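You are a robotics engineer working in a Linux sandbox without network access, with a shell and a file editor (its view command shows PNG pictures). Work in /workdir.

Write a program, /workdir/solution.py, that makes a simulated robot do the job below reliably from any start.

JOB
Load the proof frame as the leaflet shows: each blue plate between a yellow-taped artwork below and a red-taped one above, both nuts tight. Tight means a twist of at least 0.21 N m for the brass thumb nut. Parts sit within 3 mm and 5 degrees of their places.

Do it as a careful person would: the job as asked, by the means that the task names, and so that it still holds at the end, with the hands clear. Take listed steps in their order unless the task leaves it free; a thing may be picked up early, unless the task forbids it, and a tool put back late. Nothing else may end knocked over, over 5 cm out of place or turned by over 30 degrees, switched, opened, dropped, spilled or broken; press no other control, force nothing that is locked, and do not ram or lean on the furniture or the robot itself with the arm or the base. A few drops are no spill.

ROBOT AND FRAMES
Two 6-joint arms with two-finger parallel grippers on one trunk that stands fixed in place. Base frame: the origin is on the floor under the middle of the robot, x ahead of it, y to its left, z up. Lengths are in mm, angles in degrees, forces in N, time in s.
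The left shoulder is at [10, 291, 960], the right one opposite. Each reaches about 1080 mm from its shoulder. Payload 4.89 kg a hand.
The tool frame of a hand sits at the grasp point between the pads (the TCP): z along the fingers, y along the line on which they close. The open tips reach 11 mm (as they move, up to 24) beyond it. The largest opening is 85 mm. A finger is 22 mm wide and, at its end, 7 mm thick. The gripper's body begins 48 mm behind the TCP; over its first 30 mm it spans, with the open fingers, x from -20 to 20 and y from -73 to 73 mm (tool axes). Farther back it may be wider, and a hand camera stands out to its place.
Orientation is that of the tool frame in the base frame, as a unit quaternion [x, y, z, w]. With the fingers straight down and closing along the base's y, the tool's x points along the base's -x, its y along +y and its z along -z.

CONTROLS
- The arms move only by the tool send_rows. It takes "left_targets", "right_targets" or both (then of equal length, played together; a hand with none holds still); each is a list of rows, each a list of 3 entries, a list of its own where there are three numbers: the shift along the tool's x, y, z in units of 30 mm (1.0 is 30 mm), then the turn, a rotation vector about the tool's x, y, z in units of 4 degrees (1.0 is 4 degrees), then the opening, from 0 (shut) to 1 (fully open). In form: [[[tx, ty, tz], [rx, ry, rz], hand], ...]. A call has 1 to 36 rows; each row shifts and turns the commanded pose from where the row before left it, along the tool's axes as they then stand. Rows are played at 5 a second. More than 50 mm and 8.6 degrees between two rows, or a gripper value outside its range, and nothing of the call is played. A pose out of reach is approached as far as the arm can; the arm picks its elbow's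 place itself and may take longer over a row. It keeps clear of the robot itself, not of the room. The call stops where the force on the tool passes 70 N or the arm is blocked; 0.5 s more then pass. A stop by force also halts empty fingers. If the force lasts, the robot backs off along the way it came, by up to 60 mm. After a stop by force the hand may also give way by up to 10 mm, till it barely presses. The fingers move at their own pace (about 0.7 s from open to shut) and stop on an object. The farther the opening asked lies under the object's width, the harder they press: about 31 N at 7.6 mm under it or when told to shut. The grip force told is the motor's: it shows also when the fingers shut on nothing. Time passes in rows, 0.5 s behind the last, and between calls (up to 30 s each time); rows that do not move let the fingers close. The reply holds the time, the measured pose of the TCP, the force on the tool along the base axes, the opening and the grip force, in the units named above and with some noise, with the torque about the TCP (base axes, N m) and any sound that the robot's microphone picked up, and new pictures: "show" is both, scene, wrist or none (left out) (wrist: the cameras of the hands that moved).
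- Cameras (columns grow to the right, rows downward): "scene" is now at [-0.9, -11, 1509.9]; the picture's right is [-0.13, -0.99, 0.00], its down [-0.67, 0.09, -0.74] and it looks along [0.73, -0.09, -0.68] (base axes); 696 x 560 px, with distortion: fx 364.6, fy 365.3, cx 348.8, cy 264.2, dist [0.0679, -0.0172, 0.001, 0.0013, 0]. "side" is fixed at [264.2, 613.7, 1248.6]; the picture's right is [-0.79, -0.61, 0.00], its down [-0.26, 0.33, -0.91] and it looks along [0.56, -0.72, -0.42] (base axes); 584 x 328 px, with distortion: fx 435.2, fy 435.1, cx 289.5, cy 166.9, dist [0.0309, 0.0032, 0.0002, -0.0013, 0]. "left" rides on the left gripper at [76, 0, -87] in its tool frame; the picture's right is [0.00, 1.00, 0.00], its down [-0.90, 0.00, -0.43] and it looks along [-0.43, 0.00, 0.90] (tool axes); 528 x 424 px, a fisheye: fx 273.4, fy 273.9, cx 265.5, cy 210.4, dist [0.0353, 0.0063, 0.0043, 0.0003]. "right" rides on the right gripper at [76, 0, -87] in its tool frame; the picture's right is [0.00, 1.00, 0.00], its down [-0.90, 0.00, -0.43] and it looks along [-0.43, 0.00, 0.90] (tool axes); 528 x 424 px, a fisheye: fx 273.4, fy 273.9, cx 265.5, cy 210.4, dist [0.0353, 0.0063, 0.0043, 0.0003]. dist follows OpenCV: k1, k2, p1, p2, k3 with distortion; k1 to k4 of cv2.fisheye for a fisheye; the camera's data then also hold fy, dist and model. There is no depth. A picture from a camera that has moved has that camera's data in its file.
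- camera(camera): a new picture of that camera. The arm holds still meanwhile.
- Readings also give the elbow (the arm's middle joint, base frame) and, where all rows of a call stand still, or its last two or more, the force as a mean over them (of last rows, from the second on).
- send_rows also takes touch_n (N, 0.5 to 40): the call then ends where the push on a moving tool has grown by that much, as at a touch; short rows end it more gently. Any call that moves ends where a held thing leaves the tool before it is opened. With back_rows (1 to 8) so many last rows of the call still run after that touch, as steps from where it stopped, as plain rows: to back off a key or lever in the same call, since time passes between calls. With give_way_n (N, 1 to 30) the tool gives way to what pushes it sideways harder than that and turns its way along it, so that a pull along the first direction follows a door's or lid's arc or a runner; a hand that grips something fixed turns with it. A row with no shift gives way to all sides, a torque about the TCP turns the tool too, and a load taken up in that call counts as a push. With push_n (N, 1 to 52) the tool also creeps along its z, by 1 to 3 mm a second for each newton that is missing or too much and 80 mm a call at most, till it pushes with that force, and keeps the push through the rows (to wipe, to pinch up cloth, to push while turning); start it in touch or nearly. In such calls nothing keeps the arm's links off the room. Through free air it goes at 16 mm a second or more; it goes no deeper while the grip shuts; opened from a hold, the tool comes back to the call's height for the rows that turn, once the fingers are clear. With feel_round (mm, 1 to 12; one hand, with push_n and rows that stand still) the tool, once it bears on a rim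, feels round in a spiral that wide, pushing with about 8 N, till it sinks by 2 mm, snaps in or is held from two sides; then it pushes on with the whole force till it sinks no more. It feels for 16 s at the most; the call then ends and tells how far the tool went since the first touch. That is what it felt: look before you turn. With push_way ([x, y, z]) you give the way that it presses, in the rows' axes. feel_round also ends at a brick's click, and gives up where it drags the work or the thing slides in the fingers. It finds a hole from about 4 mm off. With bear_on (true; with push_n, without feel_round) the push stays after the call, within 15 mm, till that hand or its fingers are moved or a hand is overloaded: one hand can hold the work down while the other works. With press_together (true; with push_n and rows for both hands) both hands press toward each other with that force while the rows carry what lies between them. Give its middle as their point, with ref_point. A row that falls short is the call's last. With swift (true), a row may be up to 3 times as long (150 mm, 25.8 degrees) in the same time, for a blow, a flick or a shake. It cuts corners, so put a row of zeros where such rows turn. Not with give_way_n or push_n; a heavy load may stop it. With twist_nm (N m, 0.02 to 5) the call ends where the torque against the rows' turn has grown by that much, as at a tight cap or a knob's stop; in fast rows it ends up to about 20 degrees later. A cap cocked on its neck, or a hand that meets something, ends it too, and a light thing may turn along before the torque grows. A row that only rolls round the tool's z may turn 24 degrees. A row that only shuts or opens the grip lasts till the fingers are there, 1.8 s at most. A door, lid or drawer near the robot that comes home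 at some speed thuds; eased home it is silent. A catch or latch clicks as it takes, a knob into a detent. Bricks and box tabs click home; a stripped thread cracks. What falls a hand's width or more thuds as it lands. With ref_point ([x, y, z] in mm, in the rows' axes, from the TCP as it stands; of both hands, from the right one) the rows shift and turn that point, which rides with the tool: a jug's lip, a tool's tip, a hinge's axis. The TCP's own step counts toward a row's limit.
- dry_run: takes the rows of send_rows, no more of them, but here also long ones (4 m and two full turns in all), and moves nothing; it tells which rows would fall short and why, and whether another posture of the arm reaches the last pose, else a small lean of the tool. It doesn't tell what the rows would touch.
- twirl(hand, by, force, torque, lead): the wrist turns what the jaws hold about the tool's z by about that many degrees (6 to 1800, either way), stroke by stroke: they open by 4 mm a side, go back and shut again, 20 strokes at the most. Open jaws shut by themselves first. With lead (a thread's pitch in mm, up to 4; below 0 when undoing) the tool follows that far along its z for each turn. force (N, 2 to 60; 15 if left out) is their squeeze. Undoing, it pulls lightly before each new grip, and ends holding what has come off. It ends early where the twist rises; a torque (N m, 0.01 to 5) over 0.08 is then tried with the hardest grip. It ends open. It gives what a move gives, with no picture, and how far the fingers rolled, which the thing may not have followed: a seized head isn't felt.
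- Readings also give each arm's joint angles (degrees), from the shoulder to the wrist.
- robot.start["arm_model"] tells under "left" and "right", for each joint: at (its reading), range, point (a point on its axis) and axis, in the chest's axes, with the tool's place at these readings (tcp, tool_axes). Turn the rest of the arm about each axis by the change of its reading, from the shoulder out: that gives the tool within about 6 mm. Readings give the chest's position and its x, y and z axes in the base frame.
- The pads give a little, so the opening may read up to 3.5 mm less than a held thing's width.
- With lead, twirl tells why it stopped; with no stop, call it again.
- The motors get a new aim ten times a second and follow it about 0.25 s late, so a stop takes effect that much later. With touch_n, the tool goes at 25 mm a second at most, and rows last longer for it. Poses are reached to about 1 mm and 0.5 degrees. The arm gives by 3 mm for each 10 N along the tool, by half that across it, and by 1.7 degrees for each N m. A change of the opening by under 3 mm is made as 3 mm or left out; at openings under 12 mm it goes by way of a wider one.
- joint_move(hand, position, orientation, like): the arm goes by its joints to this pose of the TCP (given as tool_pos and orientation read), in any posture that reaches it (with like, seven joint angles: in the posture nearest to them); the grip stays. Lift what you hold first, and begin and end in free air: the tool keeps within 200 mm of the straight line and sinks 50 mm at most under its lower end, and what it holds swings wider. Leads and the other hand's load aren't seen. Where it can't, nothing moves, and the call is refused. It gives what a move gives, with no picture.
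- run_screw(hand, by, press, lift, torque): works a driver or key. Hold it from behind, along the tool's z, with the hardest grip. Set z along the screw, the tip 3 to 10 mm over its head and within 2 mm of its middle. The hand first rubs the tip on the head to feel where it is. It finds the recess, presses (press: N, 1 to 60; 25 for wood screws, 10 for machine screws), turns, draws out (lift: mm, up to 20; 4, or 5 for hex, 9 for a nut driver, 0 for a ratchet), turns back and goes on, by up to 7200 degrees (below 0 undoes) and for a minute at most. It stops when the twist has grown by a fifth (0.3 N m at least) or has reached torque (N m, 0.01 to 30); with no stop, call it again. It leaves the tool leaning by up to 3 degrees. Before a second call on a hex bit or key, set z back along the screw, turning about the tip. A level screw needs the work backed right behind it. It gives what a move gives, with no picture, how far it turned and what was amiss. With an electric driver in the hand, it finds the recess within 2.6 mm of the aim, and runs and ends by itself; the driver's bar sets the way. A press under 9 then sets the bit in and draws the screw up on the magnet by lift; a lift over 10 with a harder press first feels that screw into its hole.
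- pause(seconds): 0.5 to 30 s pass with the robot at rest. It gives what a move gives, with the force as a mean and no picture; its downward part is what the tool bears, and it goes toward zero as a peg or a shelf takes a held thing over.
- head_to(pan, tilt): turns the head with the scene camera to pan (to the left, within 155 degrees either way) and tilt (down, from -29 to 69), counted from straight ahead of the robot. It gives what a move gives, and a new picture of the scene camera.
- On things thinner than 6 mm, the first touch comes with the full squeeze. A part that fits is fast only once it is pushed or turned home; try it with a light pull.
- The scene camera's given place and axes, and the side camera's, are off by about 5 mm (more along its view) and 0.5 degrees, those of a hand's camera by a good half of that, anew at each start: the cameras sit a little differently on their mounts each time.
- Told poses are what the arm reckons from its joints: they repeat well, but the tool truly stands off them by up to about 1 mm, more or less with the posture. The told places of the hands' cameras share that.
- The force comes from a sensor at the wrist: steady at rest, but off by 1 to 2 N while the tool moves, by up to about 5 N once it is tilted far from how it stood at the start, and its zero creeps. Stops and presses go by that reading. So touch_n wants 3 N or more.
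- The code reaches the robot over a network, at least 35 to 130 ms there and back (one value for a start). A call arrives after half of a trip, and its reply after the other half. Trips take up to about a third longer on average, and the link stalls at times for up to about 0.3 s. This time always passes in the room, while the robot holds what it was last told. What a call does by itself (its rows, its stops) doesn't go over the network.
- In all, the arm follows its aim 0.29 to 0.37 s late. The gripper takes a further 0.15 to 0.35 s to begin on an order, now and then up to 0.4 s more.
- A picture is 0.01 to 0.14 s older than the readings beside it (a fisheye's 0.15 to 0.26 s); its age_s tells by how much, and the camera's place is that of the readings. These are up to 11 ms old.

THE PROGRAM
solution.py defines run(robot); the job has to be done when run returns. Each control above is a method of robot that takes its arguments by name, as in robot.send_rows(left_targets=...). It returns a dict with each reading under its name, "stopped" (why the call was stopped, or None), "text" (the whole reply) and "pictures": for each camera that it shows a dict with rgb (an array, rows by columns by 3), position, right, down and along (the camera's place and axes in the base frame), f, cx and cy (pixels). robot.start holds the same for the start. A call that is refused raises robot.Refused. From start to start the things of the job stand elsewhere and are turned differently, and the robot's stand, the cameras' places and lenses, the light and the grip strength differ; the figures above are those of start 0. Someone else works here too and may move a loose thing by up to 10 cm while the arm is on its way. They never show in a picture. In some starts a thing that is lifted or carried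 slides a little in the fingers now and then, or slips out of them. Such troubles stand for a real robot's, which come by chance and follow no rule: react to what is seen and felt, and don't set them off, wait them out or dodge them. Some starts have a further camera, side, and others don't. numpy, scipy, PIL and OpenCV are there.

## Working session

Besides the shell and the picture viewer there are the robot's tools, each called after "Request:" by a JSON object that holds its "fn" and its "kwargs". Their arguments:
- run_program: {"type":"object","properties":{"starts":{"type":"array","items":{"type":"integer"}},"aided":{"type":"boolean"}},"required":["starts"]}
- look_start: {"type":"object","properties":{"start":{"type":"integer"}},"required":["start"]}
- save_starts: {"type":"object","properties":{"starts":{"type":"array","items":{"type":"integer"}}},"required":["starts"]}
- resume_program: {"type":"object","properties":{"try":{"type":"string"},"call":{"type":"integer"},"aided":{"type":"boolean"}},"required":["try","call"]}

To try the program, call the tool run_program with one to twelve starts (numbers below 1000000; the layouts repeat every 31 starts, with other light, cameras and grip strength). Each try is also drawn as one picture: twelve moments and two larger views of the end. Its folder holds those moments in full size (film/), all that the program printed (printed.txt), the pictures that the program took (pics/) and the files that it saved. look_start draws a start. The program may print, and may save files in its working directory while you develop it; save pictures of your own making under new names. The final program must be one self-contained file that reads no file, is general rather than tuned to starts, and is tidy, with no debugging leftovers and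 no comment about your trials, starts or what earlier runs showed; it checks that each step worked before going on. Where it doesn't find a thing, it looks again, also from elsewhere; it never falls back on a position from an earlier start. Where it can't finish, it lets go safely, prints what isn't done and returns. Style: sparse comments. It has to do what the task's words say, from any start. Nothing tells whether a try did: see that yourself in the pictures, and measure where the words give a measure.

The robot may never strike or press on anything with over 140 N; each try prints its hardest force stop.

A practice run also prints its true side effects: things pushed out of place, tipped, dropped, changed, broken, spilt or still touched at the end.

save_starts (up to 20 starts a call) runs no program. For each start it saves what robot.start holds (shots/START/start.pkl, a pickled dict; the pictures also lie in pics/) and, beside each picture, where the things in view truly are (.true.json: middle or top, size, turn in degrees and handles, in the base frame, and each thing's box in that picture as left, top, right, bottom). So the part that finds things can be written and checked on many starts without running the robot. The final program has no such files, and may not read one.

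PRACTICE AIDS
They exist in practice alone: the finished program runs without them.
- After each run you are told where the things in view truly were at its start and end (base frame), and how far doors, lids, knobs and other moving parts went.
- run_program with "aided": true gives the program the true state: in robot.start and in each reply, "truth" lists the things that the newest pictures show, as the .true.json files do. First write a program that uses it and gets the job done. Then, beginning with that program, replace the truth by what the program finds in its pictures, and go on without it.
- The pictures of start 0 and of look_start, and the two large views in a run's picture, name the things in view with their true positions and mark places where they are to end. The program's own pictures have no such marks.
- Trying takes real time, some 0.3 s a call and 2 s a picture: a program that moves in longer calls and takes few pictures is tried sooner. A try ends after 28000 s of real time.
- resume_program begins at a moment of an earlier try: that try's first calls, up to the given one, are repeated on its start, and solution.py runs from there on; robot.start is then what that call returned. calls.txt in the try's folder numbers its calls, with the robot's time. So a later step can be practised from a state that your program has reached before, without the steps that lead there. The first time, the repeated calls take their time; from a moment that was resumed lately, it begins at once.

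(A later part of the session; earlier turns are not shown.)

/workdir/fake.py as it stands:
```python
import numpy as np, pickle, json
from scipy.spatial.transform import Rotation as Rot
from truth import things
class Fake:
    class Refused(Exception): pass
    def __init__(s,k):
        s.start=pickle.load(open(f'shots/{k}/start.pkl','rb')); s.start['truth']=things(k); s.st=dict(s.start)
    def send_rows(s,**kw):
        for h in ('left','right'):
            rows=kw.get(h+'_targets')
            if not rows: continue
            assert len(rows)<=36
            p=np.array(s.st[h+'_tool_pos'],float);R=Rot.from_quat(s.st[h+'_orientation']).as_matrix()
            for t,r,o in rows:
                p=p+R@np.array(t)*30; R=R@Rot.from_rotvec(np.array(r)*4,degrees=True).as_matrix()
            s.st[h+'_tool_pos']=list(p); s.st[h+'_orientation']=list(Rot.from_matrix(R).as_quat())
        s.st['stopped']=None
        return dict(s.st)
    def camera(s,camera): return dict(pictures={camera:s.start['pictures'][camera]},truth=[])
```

```bash
cd /workdir && cat src/f_bench.py
```

```text
# ---------------------------------------------------------------- getting round the bench

PARKED = {'left': hand_pose((450, 500, 1000)), 'right': hand_pose((340, -330, 860))}
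CRUISE = 85.
COUNT = {'meter': 1, 'nut': 2, 'yellow': 2, 'blue': 2, 'red': 2}


def fallen(kind):
    """The heights and rolls at which a flat part may lie after a fall."""
    rests = [(height, 0) for height in (8, 25, 42, 55)] + [(0, roll) for roll in (-55, -30, 30, 55)]
    return [] if kind in ROUND else rests + [(8, 180)] * (kind in ARTWORKS)


class Bench:
    """What stands on the bench, and how the arms move and look above it."""

    def __init__(self, robot):
        self.robot = robot
        self.arms = {hand: Arm(robot, hand) for hand in HANDS}
        self.arm = self.arms['right']
        self.base = self.holder = None
        self.fixtures, self.loose, self.seated, self.tight = [], [], [], []
        self.lookouts, self.tried, self.failed = [], [], []
        self.margin = MARGIN
        self.stage = self.wanted = self.last_seen = None
        self.wall = self.front = -np.inf

    def placed(self):
        return [Thing(kind, self.base.T @ seat) for kind, seat in self.seated]

    def things(self):
        return [self.base] + self.fixtures + self.loose + self.placed()

    def in_hand(self):
        return [Thing(self.arm.held.kind, self.arm.carried())] if self.arm.held else []

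    def hands(self):
        return sorted(HANDS, key=lambda hand: hand != self.arm.hand)

    def nearest_hand(self, p):
        return max(HANDS, key=lambda hand: spare_reach(hand, hand_pose(p)) + 60 * (hand == self.arm.hand))

    def within_reach(self, T):
        T = shifted(T, [0, max(0, self.wall - 3 - wrist_of(T)[1]), 0])
        while spare_reach(self.arm.hand, T) < 1:
            back = (SHOULDER[self.arm.hand] - wrist_of(T)) * [1, 1, 0]
            T = shifted(T, 2 * back / norm(back))
        return T

    def follow(self, *goals, **options):
        """Moves along a route, bent inward where it leaves the arm's reach."""
        step = 30. if self.arm.held else 45.
        self.arm.move(*map(self.within_reach, self.arm.path(goals, step - 4, 7.)), step=step, **options)

    def relief(self, *without):
        things = [thing for thing in self.things() if thing not in without and thing.kind not in without]
        return Relief(things, self.arm.level, self.front, self.margin)

    def floor(self, kind):
        """What a fallen round part may rest on. It rolls under loose sheets."""
        things = [self.base] + [thing for thing in self.fixtures + self.placed() if thing.kind not in (kind, 'leaflet')]
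        return Relief(things, self.arm.level)

    def at_height(self, T, height):
        """T with the lowest point of the hand and its load at this height above the bench."""
        return raised(T, self.arm.level + height - self.arm.lowest(T))

    def headroom(self, route):
        """How high to travel along a route: a load is carried no higher than it has to be."""
        if not self.arm.held:
            return CRUISE
        relief, points = self.relief(), self.arm.points()
        return min(CRUISE, 14 + max(relief.lift_to_clear(apply(self.at_height(T, 0), points))
                                    for T in self.arm.path(route, 12, 4)))

    def travel(self, goal, opening=None):
        """Up, across above everything on the way, and gently down to the goal."""
        arm, route = self.arm, [goal]
        if arm.held and abs(yaw_and_lean(goal)[0] - yaw_and_lean(arm.aim)[0]) > 45:
            spot = goal[:3, 3] - (50, 0, 0)
            route = [pose(spot, arm.aim[:3, :3]), pose(spot, goal[:3, :3]), goal]
        elif arm.held and arm.held.kind in LAYERS and arm.aim[0, 3] > goal[0, 3] + 20:
            route = [pose((goal[0, 3], *arm.aim[1:3, 3]), arm.aim[:3, :3]), goal]
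        if arm.held and not arm.holds_flat():
            route = arm.path(route, 1000, 19)
        height = self.headroom(route)
        start, *route = (max(T, self.at_height(T, height), key=lambda T: T[2, 3]) for T in [arm.aim] + route)
        if start[2, 3] > arm.aim[2, 3] + 2:
            self.follow(start)
        if opening is not None:
            arm.asked = opening
        if route[-1][2, 3] > goal[2, 3] + 2:
            self.follow(*route)
            self.follow(goal, rest=2, touch_n=6)
        else:
            self.follow(*route, rest=2)

    def use(self, hand):
        if hand != self.arm.hand:
            self.travel(PARKED[self.arm.hand], 85)
            self.arm = self.arms[hand]
            self.relevel()
        return self.arm

    def relevel(self):
        """Each arm reckons the bench's height a little differently."""
        rise = self.arm.level - self.base.T[2, 3]
        for thing in [self.base] + self.fixtures + self.loose:
            thing.T = raised(thing.T, rise)

    def look_from(self, p, yaw=0., lean=(0, 0), most_lean=20):
        """A picture with the hand at p, leaning or staying short if that is too far."""
        back = (SHOULDER[self.arm.hand] - p)[:2]
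        for extra in range(0, most_lean + 1, 5):
            T = hand_pose(p, yaw, lean + extra * back / norm(back))
            if spare_reach(self.arm.hand, T) > 3:
                break
        self.travel(T, None if self.arm.held else 85)
        return hide(self.arm.look(), self.in_hand())

    def sight_base(self):
        """The frame's base as the head camera sees it."""
        for pan, tilt in ((-12, 42), (-30, 42), (8, 42), (-12, 30)):
            view = View(self.robot.head_to(pan=pan, tilt=tilt)['pictures']['scene'])
            found = find(view, 'base', BENCH, (820, -100), (250, 500), 3, .55, 3.)
            if found:
                return Thing('base', found[0][0])
        raise Trouble('the frame is not in sight')

    def calibrate(self):
        """Measures the hand camera's mount and the bench's height on the frame's base."""
        arm, side = self.arm, SIDE[self.arm.hand]
        for attempt in range(3):
            shots = [((-25, 10, 190), 0, 0), ((-25, 170, 190), 0, 0), ((0, 95, 115), -90, 0), ((0, 95, 115), 0, -20),
                     ((0, 95, 115), 90, 0)]
            views = [self.look_from(self.base.T[:3, 3] + (x - 20 * attempt, y * side, z), yaw, (lean, 0))
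                     for (x, y, z), yaw, lean in shots]
            for T, _ in find(views[0], 'base', BENCH, self.base.T[:2, 3], 40 + 50 * attempt, 2, .4, 3.)[:1]:
                mount, T, share = calibrate(views, arm.mount, T, OUTLINE['base'])
                if share > .7:
                    arm.mount, arm.level = mount, T[2, 3]
                    self.relevel()
                    self.base.T = T
                    self.lookouts += [(arm.hand, view) for view in views[:2]]
                    return
        raise Trouble(f'the {arm.hand} camera does not make out the frame')

    def check_base(self, views, reaches=(4, 2), least=.5):
        """Keeps the pose of the base up to date."""
        views = [hide(view, self.placed() + self.in_hand()) for view in views]
        T, share = fit(views, self.base.T, OUTLINE['base'], (0, 1, 5), reaches, (1, 1, 1, .3, .3, .3), .12)
        if share > least:
            self.base.T = T
        return share > least

    def find_base(self):
        side, last = SIDE[self.arm.hand], self.base.T
        for offset in ((-25, 0, 200), (-60, 80 * side, 260), (-110, 0, 150)):
            view = self.look_from(last[:3, 3] + offset)
            if self.check_base([view]):
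                return
            for self.base.T, _ in find(view, 'base', self.arm.level, last[:2, 3], 130, 4, .25, 3.):
                if abs(wrap(yaw_of(self.base.T) - yaw_of(last))) > 90:
                    self.base.T = self.base.T @ flat(0, 0, 0, 180)
                if self.check_base([view], (8, 4, 2), .65):
                    return
            self.base.T = last
        raise Trouble('the frame is not where it was')

    def scan(self, view, lost=None):
        """Brings the list of loose parts up to date with a picture from high above. A lost one may lie in any way."""
        centre = view.T[:2, 3] + 110 * view.T[:2, 2] / norm(view.T[:2, 2])
        for kind, count in (COUNT | {'lid': 1} if lost == 'lid' else COUNT).items():
            places = [thing.T for thing in self.placed() if thing.kind == kind]
            if len(places) == count:
                continue
            rests = [(0, 0)] if kind in ROUND else [(8, 0)] if kind != lost else fallen(kind)
            least = .74 if kind in LAYERS else .62
            found = [T for T, _ in find(view, kind, self.arm.level, centre, (230, 300), 4, least, rests=rests)
                     if all(apart(T, place) > 25 for place in places) and share_in_view(view, kind, T) > .75
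                     and -8 < underside(Thing(kind, T)) - self.arm.level < (STUD_TOP + 5 if kind == lost else DECK + 14)]
            for thing in self.known(kind):
                gone = share_in_view(view, kind, thing.T) == 1 and refit([view], kind, thing.T)[1] < .3
                if gone or any(apart(T, thing.T) < 25 or count == 1 for T in found):
                    self.loose.remove(thing)
            self.loose += [Thing(kind, T) for T in found[:count]]

    def known(self, kind):
        return [thing for thing in self.loose if thing.kind == kind]

    def sockets(self):
        return [self.holder.T @ pose((x, 0, 0)) for x in SOCKETS]

    def in_holder(self, thing):
        return thing.kind == 'pin' and any(norm((T - thing.T)[:3, 3]) < 3 for T in self.sockets())

    def check_holder(self, view):
        """Keeps the poses of the holder and of the pins in it up to date."""
        T, share = refit([view], 'holder', self.holder.T)
        if share < .6:
            found = find(hide(view, [self.base]), 'holder', self.arm.level, T[:2, 3], 130, 3, .65)
            if not found:
                raise Trouble('the holder of the pins is not where it was')
            T = found[0][0]
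        for pin in [pin for pin in self.loose if self.in_holder(pin)]:
            pin.T = T @ inverse(self.holder.T) @ pin.T
        self.holder.T = T

    def look_round(self, thing):
        """Measures a round part that may lie in any way. False if it is not there."""
        middle = middle_of(thing)
        above = np.r_[middle[:2], max(middle[2] + 60, self.arm.level + 78)]
        views = [self.look_from(above + offset, most_lean=30) for offset in ((20, -60, 0), (20, 60, 0), (65, 0, 0))]
        standing_pin = thing.kind == 'pin' and tilt_of(thing.T) < 1
        guesses = self.floor(thing.kind).guesses(thing.kind, middle[:2], 5 if standing_pin else 14)
        T, share = locate(views, thing.kind, guesses[guesses[:, 1, 2] == 1] if standing_pin else guesses)
        if share < (.25 if thing.kind != 'pin' else .02 if standing_pin else .07):
            return False
        thing.T = T
        return True

    def on_rails(self, views, T):
        """The lid's pose if it lies level on rails."""
        return fit(views, flat(*T[:2, 3], self.arm.level + RAIL_TOP, yaw_of(T)), OUTLINE['lid'])[0]

    def survey_middle(self):
        """Finds the lid on its stand and the holder of the pins."""
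        for offset in ((0, 0, 190), (-60, 50, 230), (30, -40, 170), (-90, 90, 200), (-20, 60, 260)):
            view = self.look_from(self.base.T[:3, 3] + offset)
            self.scan(view)
            if not self.known('lid'):
                behind = self.base.T[:2, 3] + (120, 0)
                for T, _ in find(hide(view, [self.base]), 'lid', self.arm.level + RAIL_TOP, behind, (90, 140), 4, .55)[:1]:
                    self.loose.append(Thing('lid', self.on_rails([view], T)))
            if not self.holder:
                for T, _ in find(hide(view, [self.base]), 'holder', self.arm.level, self.base.T[:2, 3], 260, 3, .78)[:1]:
                    self.holder = Thing('holder', T)
            if self.holder and self.known('lid'):
                break
        else:
            raise Trouble('the lid or the pins are not in sight')
        lid = self.known('lid')[0].T
        stand = flat(*lid[:2, 3], self.arm.level, yaw_of(lid) + 180 * (lid[0, 1] < 0))
        self.fixtures += [self.holder, Thing('stand', stand), Thing('leaflet', stand @ LEAFLET_BEHIND_STAND)]
        self.loose += [Thing('pin', T) for T in self.sockets()]
        self.wall = stand[1, 3] - 265

    def survey_side(self):
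        """Finds the sheets and their rack on the side of the arm in use."""
        side, racks = SIDE[self.arm.hand], []
        for x, y, z in ((-70, 270, 250), (30, 300, 230), (-30, 220, 200)):
            view = self.look_from(self.base.T[:3, 3] + (x, y * side, z), most_lean=5)
            self.lookouts.append((self.arm.hand, view))
            self.scan(view)
            sheets = [thing for thing in self.loose if thing.kind in LAYERS and (thing.T - self.base.T)[1, 3] * side > 150]
            if sheets:
                centre = self.base.T[0, 3], np.median([thing.T[1, 3] for thing in sheets])
                opaque = [self.base] + self.known('blue')
                racks.append(find_rack(hide(view, opaque), self.arm.level, centre, 0))
            if len(sheets) >= 3 and len(racks) >= 2:
                break
        T, share = max(racks, key=lambda f: f[1], default=(None, 0))
        if share > .25:
            self.fixtures.append(Thing('rack', T))

    def find_front(self):
        """Measures where the bench's front edge is."""
        edge = line((0, 90, 0), (0, -90, 0), BRIGHT)
        for y in (-140, 0, 140):
            T = flat(self.holder.T[0, 3] - 80, self.holder.T[1, 3] + y, self.arm.level)
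            view = self.look_from(T[:3, 3] + (130, 0, 150))
            T, share = fit([view], T, edge, (0,), (30, 12, 4, 2))
            if share > .8:
                self.front = T[0, 3]
                return
        raise Trouble("the bench's edge is not in sight")

    def survey(self):
        for hand in HANDS:
            self.arm = self.arms[hand]
            self.travel(PARKED[hand], 85)
        self.base = self.sight_base()
        self.wall = self.base.T[1, 3] - 228
        self.calibrate()
        self.survey_middle()
        self.survey_side()
        self.use('left')
        self.calibrate()
        self.survey_side()

    def count_pins(self):
        """Looks which sockets of the holder have a pin."""
        self.use(self.nearest_hand(self.holder.T[:3, 3]))
        view = self.look_from(self.holder.T[:3, 3] + (10, 0, 130))
        self.check_holder(view)
        self.loose = [thing for thing in self.loose if not self.in_holder(thing)]
        self.loose += [Thing('pin', T) for T in self.sockets() if is_filled(view, raised(T, 12))]

    def pick_out(self, kind, pictures):
        """Looks for a tumbled round part in pairs of pictures from the survey and from now."""
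        others = [thing for thing in self.things() if thing.kind in ROUND + ('leaflet',)]
        if kind == 'pin':
            others += [Thing('pin', T) for T in self.sockets()]
            sights = [(hide(view, others, 5), changes(before, view, self.arm.level)) for before, view in pictures]
        else:
            views = [hide(view, others + [thing for thing in self.loose if thing.kind in LAYERS]) for _, view in pictures]
            sights = [(view, tint(view, kind)) for view in views]
        guesses = self.floor(kind).guesses(kind, self.base.T[:2, 3] - (20, 0), (200, 440), 2.5)
        for thing in others:
            guesses = guesses[norm(guesses[:, 0, :2] - thing.T[:2, 3]) > 10]
        guesses = likeliest(sights, kind, guesses)
        for guess in sorted(guesses, key=lambda guess: sum(norm(guess[0] - p) < 12 for p in self.tried))[:3]:
            self.tried.append(guess[0])
            thing = Thing(kind, round_pose(kind, *guess))
            self.use(self.nearest_hand(guess[0] + 70 * UP))
            if self.look_round(thing):
                self.loose.append(thing)
                return

    def sweep(self, kind):
        """Looks for a part that has gone missing, from all the places of the survey."""
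        count, pictures = len(self.known(kind)), []
        if kind == 'pin':
            self.count_pins()
        hands = self.hands()
        for hand, before in sorted(self.lookouts, key=lambda lookout: hands.index(lookout[0])):
            if len(self.known(kind)) > count:
                return
            self.use(hand)
            self.travel(before.tool, 85)
            view = self.arm.look()
            pictures.append((before, view))
            self.scan(view, kind)
        if kind in ROUND and len(self.known(kind)) <= count:
            self.pick_out(kind, pictures)
        for x, side in itertools.product((50, -90), (1, -1)):
            if kind not in ROUND and len(self.known(kind)) <= count:
                p = self.base.T[:3, 3] + (x, 150 * side, 190)
                self.use(self.nearest_hand(p))
                self.scan(self.look_from(p, -90 * side), kind)
        if len(self.known(kind)) <= count:
            raise Trouble(f'a {NAME[kind]} is nowhere in sight')
```

```bash
cd /workdir && sed -n 1,300p src/g_job.py
```

```text
# ---------------------------------------------------------------- the job

# The parts' seats on the base, in the order of the leaflet.
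SEATS = {'meter': [flat(0, 0, FLOOR)],
         'pin': [flat(x, HOLE_Y, DECK - 16) for x in PIN_HOLES],
         'yellow': [flat(x, 0, DECK) for x in PEDESTALS],
         'blue': [flat(x, 0, DECK + 3) for x in PEDESTALS],
         'red': [flat(x, 0, DECK + 4) for x in PEDESTALS],
         'lid': [flat(0, 0, DECK + 7)],
         'nut': [flat(x, 0, STUD_TOP - 8.5) for x in STUDS]}
# How high above its seat a part may be let go, being well into its holes.
ENGAGED = {'meter': 4, 'pin': 8, 'yellow': 9, 'blue': 9, 'red': 8.5, 'lid': 6, 'nut': 4}
NUT_HOME = DECK + 15.5
PROOF_TWIST, LAST_TWIST = .24, .35
PATIENCE = 30


class Job(Bench):

    def failures(self, tools):
        """How often the hand has failed at about these poses."""
        return sum((norm(tools[:, :3, 3] - T[:3, 3]) < 10) & ((tools[:, :3, :3] * T[:3, :3]).sum((1, 2)) > 2.96)
                   for T in self.failed)

    def fail(self, tool, reason):
        self.failed.append(tool)
        raise Trouble(reason)

    def best_grasp(self, thing, goals, exact, hands=HANDS, holding=False):
        """The cheapest way to take a thing and set it down at one of the goals, or None."""
        kind, here = thing.kind, self.relief(thing)
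        there = self.relief(thing, *LAYERS) if exact and kind in LAYERS else here
        goals, extra = np.array([T for T, _ in goals]), np.array([cost for _, cost in goals])
        if holding:
            tools, holds, openings, base_costs = [self.arm.T], self.arm.hold[None], [None], np.zeros(1)
        else:
            tools, holds, openings, base_costs = grasps(thing, self.arm.level, self.front, self.margin)
            base_costs = base_costs + 40 * self.failures(tools)
        if not len(holds):
            return None
        last_holds = holds if exact or kind in ROUND else tipped(kind, holds, goals[0])
        usable = (last_holds[:, :3, 2] @ goals[:, 2, :3].T).min(1) < -np.cos(np.radians(MOST_LEAN))
        if exact and kind not in ROUND:
            usable &= np.abs(holds[:, 2, 1]) < .1
        best = Grasp(np.inf, *[None] * 5)
        for hand in hands:
            costs = np.where(usable, base_costs, np.inf)
            if not holding:
                costs += strain(hand, tools, self.wall) + 6 * (hand != self.arm.hand)
            for i in np.argsort(costs):
                width = grip_width(kind, holds[i])
                if costs[i] + extra.min() >= best.cost:
                    break
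                cost = costs[i] + (0 if holding else here.crowding(tools[i], openings[i], width))
                if cost >= best.cost:
                    continue
                ends = goals @ last_holds[i]
                totals = cost + extra + strain(hand, ends, self.wall - 6 * holding, 4 - 4 * holding)
                if not exact:
                    totals[(ends[:, 2] @ extremes(round(width)).T).min(1) < self.arm.level - .6 - 2 * holding] = np.inf
                for j in np.argsort(totals):
                    if totals[j] >= best.cost:
                        break
                    total = totals[j] + there.crowding(raised(ends[j], 2 * holding), width + 10, width)
                    if total < best.cost:
                        best = Grasp(total, hand, tools[i], holds[i], openings[i], goals[j])
        return best if best.hand else None

    def to_seat(self, thing, seat, **options):
        if thing.kind not in LAYERS and tilt_of(thing.T) > 1:
            return None
        yaws = range(0, 360, 15) if thing.kind in ROUND else (0,)
        return self.best_grasp(thing, [(self.base.T @ seat @ flat(0, 0, 0, yaw), 0) for yaw in yaws], True, **options)

    def resting_places(self, thing, tilt):
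        """Free poses for a thing with its axis at this tilt: on the bench for round parts, raised for flat ones."""
        kind, level = thing.kind, self.arm.level
        racks = [rack.T for rack in self.fixtures if rack.kind == 'rack']
        if kind in LAYERS:
            spots = [T @ flat(x, 0, RAIL_TOP, yaw) @ rolled(kind, tilt)
                     for T in racks for x in range(-105, 106, 15) for yaw in (-90, 90)]
        elif kind == 'lid':
            spots = [stand.T @ flat(0, y, RAIL_TOP, yaw) for stand in self.fixtures if stand.kind == 'stand'
                     for y in (0, -14) for yaw in (0, 180)]
            spots += [T @ flat(x, 0, RAIL_TOP, yaw) for T in racks if T[1, 3] > self.base.T[1, 3]
                      for x in (-110, -90, -65) for yaw in (-90, 90)]
            spots += [self.holder.T @ flat(x, 0, RAIL_TOP, yaw) for x in (-55, 0, 55) for yaw in (0, 180)]
        else:
            height = SIZE[kind][1 if tilt == 90 else 2] / 2
            axes = [turn([0, 0, yaw])[:, 0] for yaw in (90, 135, -135, -90)] if tilt == 90 else [UP * (1 - tilt / 90)]
            spots = [round_pose(kind, (self.base.T[0, 3] + x, self.base.T[1, 3] + y, level + height), axis)
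                     for x in (-145, -115, -85) for y in range(-180, 241, 30) for axis in axes]
        relief = self.relief(thing)
        return [T for T in spots if relief.bears(Thing(kind, T))
                and (self.wanted in (None, thing) or gap_between(Thing(kind, T), self.wanted) > 30)]

    def to_rest(self, thing, seat, rising=False, **options):
        """A way to a free spot from which the thing gets on with a fresh grip.

        If it can, a tumbled round part rises by a quarter turn and a sheet on its face turns over."""
        step = 90 if thing.kind in ROUND else 180
        tilt = step * round(tilt_of(thing.T) / step)
        # Which end of a pin is its point shows only once it lies flat.
        sure = thing.kind != 'pin' or abs(tilt_of(thing.T) - tilt) < 1
        for new_tilt in sorted({max(tilt - step * sure, 0), *[tilt] * (not rising)}):
            spots = self.resting_places(thing, new_tilt)
            yaws = (0,) if thing.kind not in ROUND else (0, 180) if new_tilt == 90 else range(0, 360, 45)
            for _ in range(8):
                goals = [(T @ flat(0, 0, 0, yaw), .05 * (apart(T, self.base.T @ seat) + apart(T, thing.T)))
                         for T in spots for yaw in yaws]
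                grasp = goals and self.best_grasp(thing, goals, False, **options)
                if not grasp:
                    break
                was, thing.T = thing.T, grasp.goal
                onward = self.to_rest(thing, seat, rising=True) if new_tilt else self.to_seat(thing, seat)
                thing.T = was
                if onward:
                    return grasp
                axis = 2 if thing.kind in ROUND else 0
                spots = [T for T in spots if apart(T, grasp.goal) > 40 or T[:3, axis] @ grasp.goal[:3, axis] < .9]
        return None

    def cost_to_take(self, thing, relief):
        """What it costs to take a sheet that lies on the bench."""
        tools, _, openings, costs = grasps(thing, self.arm.level, self.front)
        if len(costs) and relief.leaves_free(thing):
            costs = costs + np.minimum(*(strain(hand, tools, self.wall + 4, 6) for hand in HANDS))
            for i in np.argsort(costs)[:np.isfinite(costs).sum()]:
                crowding = relief.crowding(tools[i], openings[i], SIZE[thing.kind][1])
                if np.isfinite(crowding):
                    return costs[i] + 2 * crowding
        return np.inf

    def to_push(self, point, way, relief, height):
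        """A push at a point of a sheet's edge that is at this height above the bench, or None."""
        points = np.array([way[0] @ point @ pose((-7, 0, 0))] + [T @ point for T in way])
        for lift, hand in itertools.product((height - 3, height - .5, 0) if height > 5 else (0,), self.hands()):
            options = points @ pushers(lift)[:, None]
            usable = np.isfinite(strain(hand, options, self.wall)).all(1) & (self.failures(options[:, 0]) == 0)
            for tools in options[usable]:
                if all(np.isfinite(relief.crowding(tool, 0, 0)) for tool in tools[::2]):
                    return Push(hand, tools, way[-1], lift)
        return None

    def to_slide(self, thing):
        """The first of the pushes that bring a sheet to where it can be taken, or None.

        The thin plate has to overhang the bench's edge for that."""
        level, relief = self.arm.level, self.relief(thing)
        obstacles = np.vstack([P[::7] for other in self.things() if other is not thing and other.T[2, 3] < level + 3
                               for P in top_points(other)])
        obstacles = np.unique((obstacles[:, :2] / 2).round(), axis=0) * 2
        obstacles = np.c_[obstacles, np.full(len(obstacles), level)]
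        low = max(self.front + 22, self.holder.T[0, 3] - 60), self.wall - 150
        high = self.holder.T[0, 3] + 360, self.wall + 690
        order, visited = itertools.count(), set()
        lying = face_up(thing.kind, thing.T)
        queue = [(0, 0, 0, None, None, [flat(*lying[:2, 3], level, yaw_of(lying))])]
        best, least = None, np.inf
        while queue and queue[0][0] < least and len(visited) < 600:
            _, _, cost, first, point, way = heapq.heappop(queue)
            T = way[-1]
            cell = *(T[:2, 3] // 8), yaw_of(T) % 180 // 8
            if point is not None:
                height = 0 if first else (lying @ point)[2, 3] - level
                push = cell not in visited and self.to_push(point, way, relief, height)
                if not push:
                    continue
                first = first or push
                total = cost + self.cost_to_take(Thing(thing.kind, T), relief)
                if total < least:
                    best, least = first, total
            visited.add(cell)
            for point, way in slides(T, obstacles):
                T, onward = way[-1], cost + 30 + 1.5 * len(way)
                if (T[:2, 3] > low).all() and (T[:2, 3] < high).all():
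                    left = 1.5 * (T[0, 3] - low[0]) + 60 * abs(T[1, 0]) if thing.kind == 'blue' else 20
                    heapq.heappush(queue, (onward + left, next(order), onward, first, point, way))
        return best

    def plan(self, thing, seat):
        """A grasp for the thing, a push if it has to be slid first, or None."""
        if any(covers(other, thing) for other in self.loose):
            return None
        slidable = thing.kind in LAYERS and underside(thing) < self.arm.level + 4
        ways = [self.to_seat, self.to_rest] if thing.kind == self.stage else [self.to_rest]
        # A sheet that is pinched off the bench sits too shallow in the jaws to be seated well.
        for way in ways[::-1] if slidable and tilt_of(thing.T) < 3 else ways:
            grasp = way(thing, seat)
            if grasp:
                return grasp
        if slidable and thing.kind == 'blue' and np.isinf(self.front):
            self.find_front()
            return self.plan(thing, seat)
        return self.to_slide(thing) if slidable else None

    def in_the_way(self, thing, seat):
        """The loose part that has to go before the thing can be taken."""
        near = [other for other in self.loose if other is not thing and gap_between(other, thing) < 40]
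        for other in sorted(near, key=lambda other: (not covers(other, thing), gap_between(other, thing))):
            self.loose.remove(other)
            helps = covers(other, thing) or self.plan(thing, seat)
            self.loose.append(other)
            if helps:
                return other
        self.margin = 0
        raise Trouble(f'there is no safe way to take the {NAME[thing.kind]}')

    def inspect(self, thing, plan):
        """Measures a thing from close by, with the hand that is to take it."""
        self.use(plan.hand if plan else self.nearest_hand(thing.T[:3, 3]))
        kind = thing.kind
        if self.in_holder(thing):
            self.check_holder(self.close_view(thing, plan))
            return
        tumbled = kind == 'pin' or kind in ROUND and tilt_of(thing.T) > 1
        if not (not tumbled and self.look_square(thing, plan) or kind in ROUND and self.look_round(thing)):
            self.loose.remove(thing)
            raise Trouble(f'the {NAME[kind]} is not where it was')
        for twin in self.known(kind):
            if twin is not thing and norm(middle_of(twin) - middle_of(thing)) < .4 * SIZE[kind][1]:
                self.loose.remove(twin)

    def close_view(self, thing, plan):
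        if not isinstance(plan, Grasp):
            return self.look_from(thing.T[:3, 3] + (-20, 0, 130), most_lean=30)
        self.travel(raised(plan.tool, 65), plan.opening)
        return self.arm.look()

    def look_square(self, thing, plan):
        """Measures a flat part, or a round one that stands. False if it is not there."""
        kind, level = thing.kind, self.arm.level
        if kind == 'lid':
            views = [self.look_from(apply(thing.T, (x, 0, 0)) + (-25, 0, 115), most_lean=30) for x in (-110, 110)]
            self.check_base(views)
        else:
            views = [self.close_view(thing, plan)]
        T, share = refit(views, kind, thing.T)
        if max(abs(thing.T[2, 1]), abs(T[2, 1])) > .15 or kind == 'lid' and share < .7:
            length = SIZE[kind][0]
            views += [self.look_from(thing.T[:3, 3] + (0, side * length / 4, 110), -90 * side) for side in (1, -1)]
            T, share = refit(views, kind, thing.T)
        if share < (.8 if kind in ROUND else .7):
            rests = [(thing.T[2, 3] - level, 0)] + fallen(kind)
            starts = [T for view in views[-2:] for T, _ in find(view, kind, level, thing.T[:2, 3], 30, 2, .5, rests=rests)]
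            T, share = max([(T, share)] + [refit(views, kind, T) for T in starts], key=lambda f: f[1])
        if share < (.8 if kind in ROUND else .45 if kind == 'lid' else .6):
            return False
        if kind == 'lid':
            on_rails = tilt_of(T) < 2 and abs(T[2, 3] - level - RAIL_TOP) < 3
            T = facing_its_holes(views, self.on_rails(views, T) if on_rails else T)
        thing.T = T
        return True

    def descend(self, T):
        if self.arm.feel(T, 5, 4):
            self.fail(T, 'something is in the way of the fingers')

    def touch_bench(self, T):
        """Sets the fingertips down on the bench, which they should meet at the tool pose T."""
        self.descend(raised(T, 4))
        if not self.arm.feel(raised(T, -5), 3, 1):
            self.fail(T, 'the bench is not felt where it should be')

    def push(self, thing, push):
        arm = self.use(push.hand)
        self.travel(raised(push.tools[0], CLEAR_LIFT), 0)
        if push.lift:
            self.descend(push.tools[0])
        else:
            self.touch_bench(push.tools[0])
        glide = (arm.T - push.tools[0])[2, 3] - .5
        way = [raised(T, glide) for T in push.tools]
        arm.play(arm.path(way, 7.5, 5.) + way[-1:], touch_n=12)
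        thing.T = push.goal @ rolled(thing.kind, 180 * (thing.T[2, 2] < 0))
        self.follow(raised(arm.aim, CLEAR_LIFT))

    def pinch_off_bench(self, thing, grasp):
        """Closes the jaws with the lower fingertip gliding on the bench."""
        arm, width = self.arm, grip_width(thing.kind, grasp.hold)

        def at(T, opening):
            opening = max(opening, width)
            T = nudge(T, [0, 0, tip_length(width) - tip_length(opening), 0, 0, 0])
            return raised(T, abs(T[2, 1]) * (opening - width) / 2)

        start = at(grasp.tool, grasp.opening)
        self.touch_bench(start)
        end = shifted(grasp.tool, (arm.aim - start)[:3, 3] + .5 * UP)
        openings = np.repeat(np.arange(grasp.opening, max(width - 7, 0), -3.2), 3)
        arm.play([at(end, opening) for opening in openings], openings)
        if thing.kind in LAYERS and arm.opening < width - 3:
            self.fail(grasp.tool, f'the grip missed the {NAME[thing.kind]}')

    def stand_up(self, thing, grasp):
        """Closes the jaws toward the low edge of a leaning part."""
        foot = thing.T[:3, 1] * (1, 1, 0) * -np.sign(thing.T[2, 1]) * SIZE[thing.kind][1] / 2
        shares = np.repeat(np.linspace(0, 1, 8), 3)
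```

```bash
cd /workdir && sed -n 301,600p src/g_job.py
```

```text
        self.arm.play([shifted(self.arm.aim, s * foot) for s in shares], grasp.opening + shares * (16 - grasp.opening))

    def approach(self, thing, seat):
        """Looks at a thing, and slides it if need be, till there is a grasp for it. None if there is no way."""
        looked_with = None
        for _ in range(25):
            plan = self.plan(thing, seat)
            if looked_with and not plan:
                break
            if plan and plan.hand == looked_with:
                if isinstance(plan, Grasp):
                    return plan
                self.push(thing, plan)
            self.inspect(thing, plan)
            looked_with = self.arm.hand
        return None

    def take(self, thing, grasp):
        """Grips a thing and lifts it."""
        arm, width = self.use(grasp.hand), grip_width(thing.kind, grasp.hold)
        self.travel(raised(grasp.tool, CLEAR_LIFT), grasp.opening)
        self.loose.remove(thing)
        self.margin = MARGIN
        if apply(grasp.tool, gripper_points(round(width)))[:, 2].min() < arm.level + 1.5 and grasp.tool[0, 3] > self.front:
            self.pinch_off_bench(thing, grasp)
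        else:
            self.descend(grasp.tool)
        if by_faces(thing.kind, grasp.hold):
            self.stand_up(thing, grasp)
        arm.grip(0, 5)
        if not arm.grips(width):
            self.fail(grasp.tool, f'the grip missed the {NAME[thing.kind]}')
        # The jaws centre the thing; along them it stays where it was.
        slip = (inverse(grasp.tool) @ arm.T)[:3, 3] * [1, 0, 1]
        arm.held, arm.hold = thing, grasp.hold @ pose(slip)
        self.follow(raised(arm.aim, 15), touch_n=12)
        self.follow(raised(arm.aim, 15), rest=2)
        self.check_hold()

    def check_hold(self):
        """Measures how the held thing lies in the fingers. Returns the picture."""
        arm, kind = self.arm, self.arm.held.kind
        if not arm.keeps_hold():
            raise Trouble(f'the {NAME[kind]} slipped out')
        view = arm.look()
        if kind in LAYERS and arm.holds_flat():
            T, share = max((refit([view], kind, arm.carried(), reaches) for reaches in ((8, 4, 2), (30, 16, 8, 4, 2))),
                           key=lambda f: f[1])
            if share > .55:
                arm.hold = inverse(T) @ arm.T
        return view

    def release(self):
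        arm = self.arm
        thing, thing.T = arm.held, arm.carried()
        arm.grip(arm.opening + 10, 5)
        arm.held = None
        self.loose.append(thing)
        self.follow(raised(arm.aim, 65), rest=2)

    def set_aside(self, seat):
        arm = self.arm
        grasp = self.to_rest(arm.held, seat, hands=[arm.hand], holding=True)
        if not grasp:
            raise Trouble(f'there is no room for the {NAME[arm.held.kind]}')
        thing = arm.held
        tool = grasp.goal @ (arm.hold if thing.kind in ROUND else tipped(thing.kind, arm.hold[None], grasp.goal)[0])
        self.travel(raised(tool, CLEAR_LIFT))
        arm.feel(raised(tool, -20 if arm.hold[2, 2] > .3 and thing.kind in LAYERS else -10), 4, 2)
        if by_faces(thing.kind, arm.hold):
            across = (grasp.goal - tool)[:3, 3] @ grasp.goal[:3, 1] * grasp.goal[:3, 1]
            shares = np.repeat(np.linspace(0, 1, 8), 2)
            arm.play([shifted(arm.aim, s * (across + 12 * UP)) for s in shares], 16 + 60 * shares)
        self.release()
        thing.T = grasp.goal

    def insert(self, seat, grasp):
        """Lowers the held thing into its seat. False if it does not go in."""
        arm, kind = self.arm, self.arm.held.kind
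        seat = inverse(self.base.T) @ grasp.goal

        def goal():
            return self.base.T @ seat @ arm.hold

        def height():
            return (arm.T - goal())[2, 3]

        self.travel(raised(goal(), CLEAR_LIFT))
        for spiral in (3.5, 6, 10):
            if not self.check_base([self.check_hold()]):
                self.find_base()
                self.travel(raised(goal(), CLEAR_LIFT))
            if not self.to_seat(arm.held, seat, hands=[arm.hand], holding=True):
                return False
            self.follow(raised(goal(), 29), rest=2)
            arm.feel(raised(goal(), -3), 4.5, 2)
            if height() > (ENGAGED[kind] if kind in LAYERS else 2):
                arm.press(9, feel_round=spiral)
            if height() < ENGAGED[kind] and arm.keeps_hold():
                return True
            self.follow(raised(arm.aim, CLEAR_LIFT - height()))
            self.follow(raised(goal(), CLEAR_LIFT), rest=2)
        return False

    def lies_right(self, thing, seat):
        """Whether a part that has just been let go is seen in its seat."""
        T = self.base.T @ seat
        if thing.kind == 'pin':
            return is_filled(self.arm.look(), raised(T, 16))
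        if thing.kind == 'lid':
            view = self.look_from(T[:3, 3] + (-50, 0, 155))
            T, share = fit([view], T, OUTLINE['lid'], (0, 1, 2, 4, 5))
        else:
            T, share = refit([self.arm.look()], thing.kind, T)
        error = inverse(self.base.T @ seat) @ T
        if share > .5:
            thing.T = T
        ends = apply(error, [(x * SIZE[thing.kind][0], 0, 0) for x in (-.43, .43)])
        return share > .5 and norm(error[:2, 3]) < 2.5 and ends[:, 2].max() < 5.5

    def open_seats(self, kind):
        filled = [seat for other, seat in self.seated if other == kind]
        return [seat for seat in SEATS[kind] if all(apart(seat, other) > 1 for other in filled)]

    def bring(self, kind):
        """Brings one part to its seat, or a step nearer to it."""
        seats = self.open_seats(kind)
        if len(self.known(kind)) < len(seats):
            self.sweep(kind)
        end = max if self.arm.hand == 'left' else min
        strays = [thing for thing in self.known(kind) if not self.in_holder(thing)]
        thing = end(strays or self.known(kind), key=lambda thing: thing.T[1, 3])
        seat = end(seats, key=lambda seat: (self.base.T @ seat)[1, 3])
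        self.wanted, self.last_seen = thing, thing.T[:3, 3]
        for _ in range(3):
            grasp = self.approach(thing, seat)
            if grasp:
                break
            thing = self.in_the_way(thing, seat)
            seat = self.open_seats(thing.kind)[0]
        else:
            raise Trouble(f'there is no way to get at the {NAME[kind]}')
        self.take(thing, grasp)
        grasp = thing.kind == kind and self.to_seat(thing, seat, hands=[self.arm.hand], holding=True)
        if not (grasp and self.insert(seat, grasp)):
            self.set_aside(seat)
            return
        self.release()
        if not self.lies_right(thing, seat):
            raise Trouble(f'the {NAME[kind]} is not in its seat')
        self.loose.remove(thing)
        self.seated.append((kind, seat))
        self.failed.clear()

    def recover(self):
        """Frees the hand after a trouble and looks round afresh."""
        arm = self.arm
        if arm.keeps_hold():
            self.set_aside(self.open_seats(arm.held.kind)[0])
        else:
            if arm.held:
                self.last_seen = arm.T[:3, 3]
            arm.held = None
            if arm.asked < arm.opening - 2 or arm.opening < 5:
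                arm.grip(arm.opening + 10, 5)
        self.scan(self.look_from(np.r_[self.last_seen[:2] + (-40, 0), arm.level + 210], most_lean=10), self.stage)

    def attempt(self, step, *arguments):
        """Runs a step. After a trouble it puts things in order for the next attempt, and returns False."""
        for action in (functools.partial(step, *arguments), self.recover):
            try:
                action()
                return action != self.recover
            except (Trouble, self.robot.Refused) as trouble:
                print(f'Trying again: {trouble}')
        return False

    def load(self):
        for self.stage in SEATS:
            self.last_seen = self.base.T[:3, 3] - (100, 0, 0)
            patience = len(SEATS[self.stage]) + PATIENCE
            while self.open_seats(self.stage):
                if patience <= 0:
                    raise Trouble(f'a {NAME[self.stage]} would not go into its seat')
                patience -= 1 if self.attempt(self.bring, self.stage) else 2
        for _ in range(PATIENCE // 2):
            for seat in self.slack_nuts()[:1]:
                self.attempt(self.tighten, seat)

    def slack_nuts(self):
        slack = [seat for seat in SEATS['nut'] if all(apart(seat, other) > 1 for other in self.tight)]
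        return sorted(slack, key=lambda seat: apart(self.base.T @ seat, self.arm.T))

    def left_to_do(self):
        parts = [f'{len(self.open_seats(kind))} x {NAME[kind]}' for kind in SEATS if self.open_seats(kind)]
        return parts + [f'tightening {len(self.slack_nuts())} x thumb nut'] * bool(self.slack_nuts())

    def nut_home(self, seat):
        return self.base.T @ flat(*seat[:2, 3], NUT_HOME)

    def over_nut(self, seat):
        """The hand, and its most upright pose, for turning a nut that is home."""
        p = apply(self.nut_home(seat), (0, 0, 4.5 + tip_length(SIZE['nut'][1])))
        for lean in range(12):
            for hand in self.hands():
                back = (SHOULDER[hand] - p)[:2]
                T = nudge(hand_pose(p - 18 * UP, 0, lean * back / norm(back)), [0, 0, -18, 0, 0, 0])
                if spare_reach(hand, T, 20) > 3:
                    return hand, T
        raise Trouble('a stud is out of reach')

    def nut_gap(self, seat):
        """How far a nut is seen to stand above its home."""
        self.travel(raised(self.over_nut(seat)[1], 50), 44)
        view = self.arm.look()
        self.check_base([view])
        T, share = fit([view], raised(self.nut_home(seat), 4), OUTLINE['nut'], (2,))
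        if share < .25:
            raise Trouble('a thumb nut is not seen on its stud')
        return np.clip((T - self.nut_home(seat))[2, 3], 0, 8)

    def tighten(self, seat):
        """Runs a nut down and proves its twist."""
        arm = self.use(self.over_nut(seat)[0])
        gap = self.nut_gap(seat)
        home = self.over_nut(seat)[1]
        self.follow(raised(home, gap + 20), rest=1)
        self.descend(raised(home, gap))
        for _ in range(6):
            arm.command('twirl', hand=arm.hand, by=1080, lead=1.25, torque=.2)
            arm.asked = arm.opening
            T = raised(home, max((arm.T - home)[2, 3], 0))
            if (arm.stopped or (T - home)[2, 3] < 1) and self.wrench(T, PROOF_TWIST):
                self.wrench(T, LAST_TWIST)
                break
        else:
            raise Trouble('a thumb nut does not get tight')
        if self.nut_gap(seat) > 3:
            raise Trouble('a thumb nut has stuck above the lid')
        self.tight.append(seat)

    def wrench(self, T, twist):
        """Turns a nut slowly with the hardest grip. True if it bore the twist."""
        arm = self.arm
        arm.move(nudge(T, [0, 0, 0, 0, 0, -20]), rest=1)
        unloaded = arm.moment
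        arm.grip(0, 6)
        if not arm.grips(SIZE['nut'][1]):
            raise Trouble('a thumb nut is not on its stud')
        twist += np.clip((arm.moment - unloaded) @ T[:3, 2], -.1, .1)
        slipped = arm.play([nudge(arm.aim, [0, 0, 0, 0, 0, 2 * k]) for k in range(1, 36)], twist_nm=float(twist))
        arm.grip(44, 5)
        return not slipped

    def clear(self):
        """Lets go of whatever is held and takes the hands away."""
        arm = self.arm
        with contextlib.suppress(Trouble, self.robot.Refused):
            if arm.held:
                self.set_aside(self.open_seats(arm.held.kind)[0])
        with contextlib.suppress(Trouble, self.robot.Refused):
            if arm.held:
                arm.feel(raised(arm.aim, arm.level - 5 - arm.lowest(arm.aim)))
                self.release()
            self.travel(PARKED[arm.hand], 85)


def run(robot):
    job = Job(robot)
    try:
        job.survey()
        job.load()
    except (Trouble, robot.Refused) as trouble:
        print(f'Stopped: {trouble}')
    job.clear()
    to_do = job.left_to_do()
    print('Not done: ' + ', '.join(to_do) if to_do else 'The frame is loaded and both nuts are tight.')
```

```bash
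cd /workdir && cat dbg.py && cat tmp/st.py && cat res.py && cat ed.py && ls runs | tail -70 | tr '\n' ' ' && ls shots | tr '\n' ' '
```

```text
import time as _time, traceback as _tb, pickle as _pk
np.set_printoptions(precision=1, suppress=True, linewidth=200)
_LOG = []
_N = {'calls': 0, 'pics': 0, 'clock': 0}
def log(*a):
    line = f"[{_N['calls']} p{_N['pics']} {_N['clock']:.0f}s] " + ' '.join(str(x) for x in a)
    open('log.txt', 'a').write(line + '\n')
def _p(T): return f"{T[:3,3]} y{yaw_of(T):.1f} t{tilt_of(T):.1f}"
def _t(T):
    y, l = yaw_and_lean(T); return f"{T[:3,3]} y{y:.0f} l{l}"
class _Robot:
    def __init__(s, r): s.r = r; s.start = r.start; s.Refused = r.Refused
    def __getattr__(s, name):
        def call(**kw):
            rep = getattr(s.r, name)(**kw); _N['calls'] += 1; _N['clock'] = rep.get('clock', _N['clock'])
            _N['pics'] += len(rep.get('pictures') or {})
            if rep.get('pictures'): _N['truth'] = rep.get('truth')
            opts = {k: v for k, v in kw.items() if 'targets' not in k and k != 'push_way'}
            if rep.get('stopped') or name == 'twirl':
                h = kw.get('hand') or ('left' if 'left_targets' in kw else 'right')
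                log('   ', name, opts, rep[h + '_tool_pos'], 'F', rep[h + '_force'], 'op', rep[h + '_opening'], str(rep.get('stopped'))[:110], rep.get('fingers rolled', ''))
            extra = [l for l in rep.get('text', '').split('\n') if any(w in l.lower() for w in ('sound', 'heard', 'thud', 'short', 'reach'))]
            if extra: log('    TEXT', extra)
            return rep
        return call
def _wrap(cls, name, after=None, before=None):
    f = getattr(cls, name)
    def g(self, *a, **k):
        if before: log(before(self, *a, **k))
        r = f(self, *a, **k)
        if after:
            s = after(self, r, *a, **k)
            if s: log(s)
        return r
    setattr(cls, name, g)
_refit = refit
_QUIET = [0]
def refit(views, kind, T, reaches=(8, 4, 2)):
    r = _refit(views, kind, T, reaches)
    if not _QUIET[0]:
        d = inverse(T) @ r[0]; log('  refit', kind, _p(r[0]), 'd', d[:3, 3], turn_vector(d[:3, :3]), round(r[1], 2))
    return r
_find = find
def find(view, kind, *a, **k):
    _QUIET[0] += 1; r = _find(view, kind, *a, **k); _QUIET[0] -= 1
    if r and (_N['calls'] > 45 or kind in ('base', 'lid', 'holder')): log('  find', kind, [f'{_p(T)} s{s:.2f}' for T, s in r])
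    return r
_wrap(Bench, 'calibrate', lambda s, r: f'calibrated {s.arm.hand} {s.arm.mount[:3,3]} base {_p(s.base.T)}')
_wrap(Bench, 'survey', lambda s, r: 'survey ' + '; '.join(f'{t.kind} {_p(t.T)}' for t in s.fixtures + s.loose if t.kind != 'pin'))
_wrap(Bench, 'check_base', lambda s, r, *v: f'  base {r} {_p(s.base.T)}')
_wrap(Bench, 'sweep', None, lambda s, *a: f'SWEEP {a}')
_wrap(Job, 'plan', lambda s, g, t, seat: 'NO PLAN' if not g else f'PUSH {t.kind} {_p(t.T)} -> {g.hand} {_t(g.tools[0])} goal {_p(g.goal)}' if isinstance(g, Push) else f'plan {t.kind} {_p(t.T)} -> {g.hand} c{g.cost:.0f} {_t(g.tool)} o{g.opening:.0f} hold{g.hold[:3,3]} goal {_p(g.goal)} end {_t(g.goal @ g.hold)}')
_wrap(Bench, 'look_round', lambda s, r, t: f'  look_round {t.kind} {r} {middle_of(t)} axis {t.T[:3,2]*10}')
_wrap(Bench, 'count_pins', lambda s, r: f'  count_pins {len(s.known("pin"))}')
_locate = locate
def locate(*a):
    r = _locate(*a); log('  locate', a[1], _p(r[0]), round(r[1], 2)); return r
_likeliest = likeliest
def likeliest(*a):
    r = _likeliest(*a); log('  likeliest', a[1], [(g[0].round().tolist(), g[1].round(1).tolist()) for g in r]); return r
_wrap(Job, 'take', lambda s, r, t, seat: f'  took {t.kind} op {s.arm.opening} hold {s.arm.hold[:3,3]}')
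_wrap(Job, 'set_aside', None, lambda s, *a: 'SET ASIDE')
_wrap(Job, 'recover', None, lambda s, *a: 'RECOVER')
def _ins(s, r, seat, g):
    if not s.arm.held: return
    e = inverse(g.goal) @ s.arm.carried(); return f'  insert {r} err {e[:3,3]} {turn_vector(e[:3,:3])}'
_wrap(Job, 'insert', _ins)
_wrap(Job, 'lies_right', lambda s, r, t, seat: f'  lies_right {t.kind} {r} {(inverse(s.base.T @ seat) @ t.T)[:3,3]}')
_wrap(Job, 'wrench', lambda s, r, T, tw: f'  wrench {tw} {r} z {s.arm.T[2,3]:.1f}')
_wrap(Job, 'nut_gap', lambda s, r, seat: f'  nut gap {r:.1f}')
def _lk(s, v):
    with open('views.pkl', 'ab') as f: _pk.dump((_N['pics'], s.hand, s.T, s.mount, s.opening, s.held and s.held.kind, s.hold), f)
_wrap(Arm, 'look', _lk)
def _save(s, step, *a):
    th = lambda t: (t.kind, t.T)
    st = dict(call=_N['calls'], hand=s.arm.hand, arms={h: (a.mount, a.level, a.asked) for h, a in s.arms.items()}, base=s.base.T, fixtures=[th(t) for t in s.fixtures],
              loose=[th(t) for t in s.loose], seated=s.seated, tight=s.tight, wall=s.wall, front=s.front, looks=[(h, v.tool) for h, v in s.lookouts])
    with open('states.pkl', 'ab') as f: _pk.dump(st, f)
    return f'== {step.__name__} {a[0] if isinstance(a[0], str) else a[0][:3, 3]}'
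_wrap(Job, 'attempt', None, _save)
def _restore(robot, folder, call):
    with open(f'/workdir/{folder}/states.pkl', 'rb') as f:
        st = _pk.load(f)
        while st['call'] != call: st = _pk.load(f)
    robot.start['pictures'] = {h: robot.r.camera(camera=h)['pictures'][h] for h in HANDS}
    j = Job(robot); _N['calls'] = call + 2; _N['pics'] = 2
    for h, a in j.arms.items(): a.mount, a.level, a.asked = st['arms'][h]
    j.arm = j.arms[st['hand']]; j.base = Thing('base', st['base'])
    j.fixtures, j.loose = ([Thing(*t) for t in st[k]] for k in ('fixtures', 'loose'))
    j.holder = [t for t in j.fixtures if t.kind == 'holder'][0]
    j.seated, j.tight, j.wall, j.front = st['seated'], st['tight'], st['wall'], st['front']
    import types
    j.lookouts = [(h, types.SimpleNamespace(tool=T)) for h, T in st.get('looks', [])]
    j.last_seen = j.base.T[:3, 3]
    return j
_T = Trouble.__init__
def _ti(self, *a): log('TROUBLE', *a); _T(self, *a)
Trouble.__init__ = _ti
_run = run
def run(robot):
    t0 = _time.time()
    try: _run(_Robot(robot))
    except Exception: log(_tb.format_exc()); raise
    finally: log('end', round(_time.time() - t0), 'cpu', round(_time.process_time()))
import sys; sys.path.insert(0,'.')
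from lib import *
import pickle
from fake import Fake
def restore(folder, call):
    with open(f'/workdir/runs/{folder}/states.pkl','rb') as f:
        st=pickle.load(f)
        while st['call']!=call: st=pickle.load(f)
    j=Job(Fake(0))
    for h,a in j.arms.items(): a.mount,a.level,a.asked=st['arms'][h]
    j.arm=j.arms[st['hand']]; j.base=Thing('base',st['base'])
    j.fixtures,j.loose=([Thing(*t) for t in st[k]] for k in ('fixtures','loose'))
    j.holder=[t for t in j.fixtures if t.kind=='holder'][0]
    j.seated,j.tight,j.wall,j.front=st['seated'],st['tight'],st['wall'],st['front']
    return j
"""python res.py runs/X call [script.py]: builds a solution that goes on from a saved state; script defines go(job)"""
import sys, subprocess
body = open(sys.argv[3]).read() if len(sys.argv) > 3 else 'def go(job):\n    job.load()\n'
open('tmp/res_tail.py', 'w').write('\n' + body + f"""
def _run(robot):
    job = _restore(robot, {sys.argv[1]!r}, {int(sys.argv[2])})
    try: go(job)
    except Trouble as t: print('Stopped', t)
    job.clear(); print(job.left_to_do())
""")
subprocess.run([sys.executable, 'build.py', 'solution.py', 'dbg.py', 'tmp/res_tail.py'])
def sub(path, old, new, count=1):
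    s = open(path).read()
    assert s.count(old) >= 1, (path, old)
    open(path, 'w').write(s.replace(old, new, count))
def between(path, a, b, new):
    s = open(path).read()
    i = s.index(a); j = s.index(b, i) if b else len(s)
    open(path, 'w').write(s[:i] + new + s[j:])
A, B, C, D, E, F, G = ('src/' + n + '.py' for n in ('a_geom', 'b_view', 'c_parts', 'd_arm', 'e_plan', 'f_bench', 'g_job'))
011_start0 012_start0 013_start0 014_start0 015_start0 016_start0 016_start1 017_start2 017_start3 017_start4 017_start6 018_start3 019_start3 020_start3 021_start3 022_start11 022_start15 022_start3 022_start4 022_start7 022_start9 023_start9 024_start1 024_start10 024_start11 024_start5 024_start8 024_start9 025_start5 026_start5 027_start9 028_start9 029_start11 030_start1 031_start8 032_start10 033_start1 033_start10 033_start11 033_start8 034_start0 034_start12 034_start13 034_start14 034_start15 034_start2 034_start4 034_start6 035_start33 035_start38 035_start44 035_start5 036_start38 037_start38 038_start38 039_start38 040_start6 041_start14 042_start15 043_start15 044_start2 045_start4 046_start4 047_start12 048_start13 049_start13 050_start12 051_start12 052_start13 053_start6 0 1 10 11 12 13 14 15 2 3 4 5 6 7 8 9 
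```

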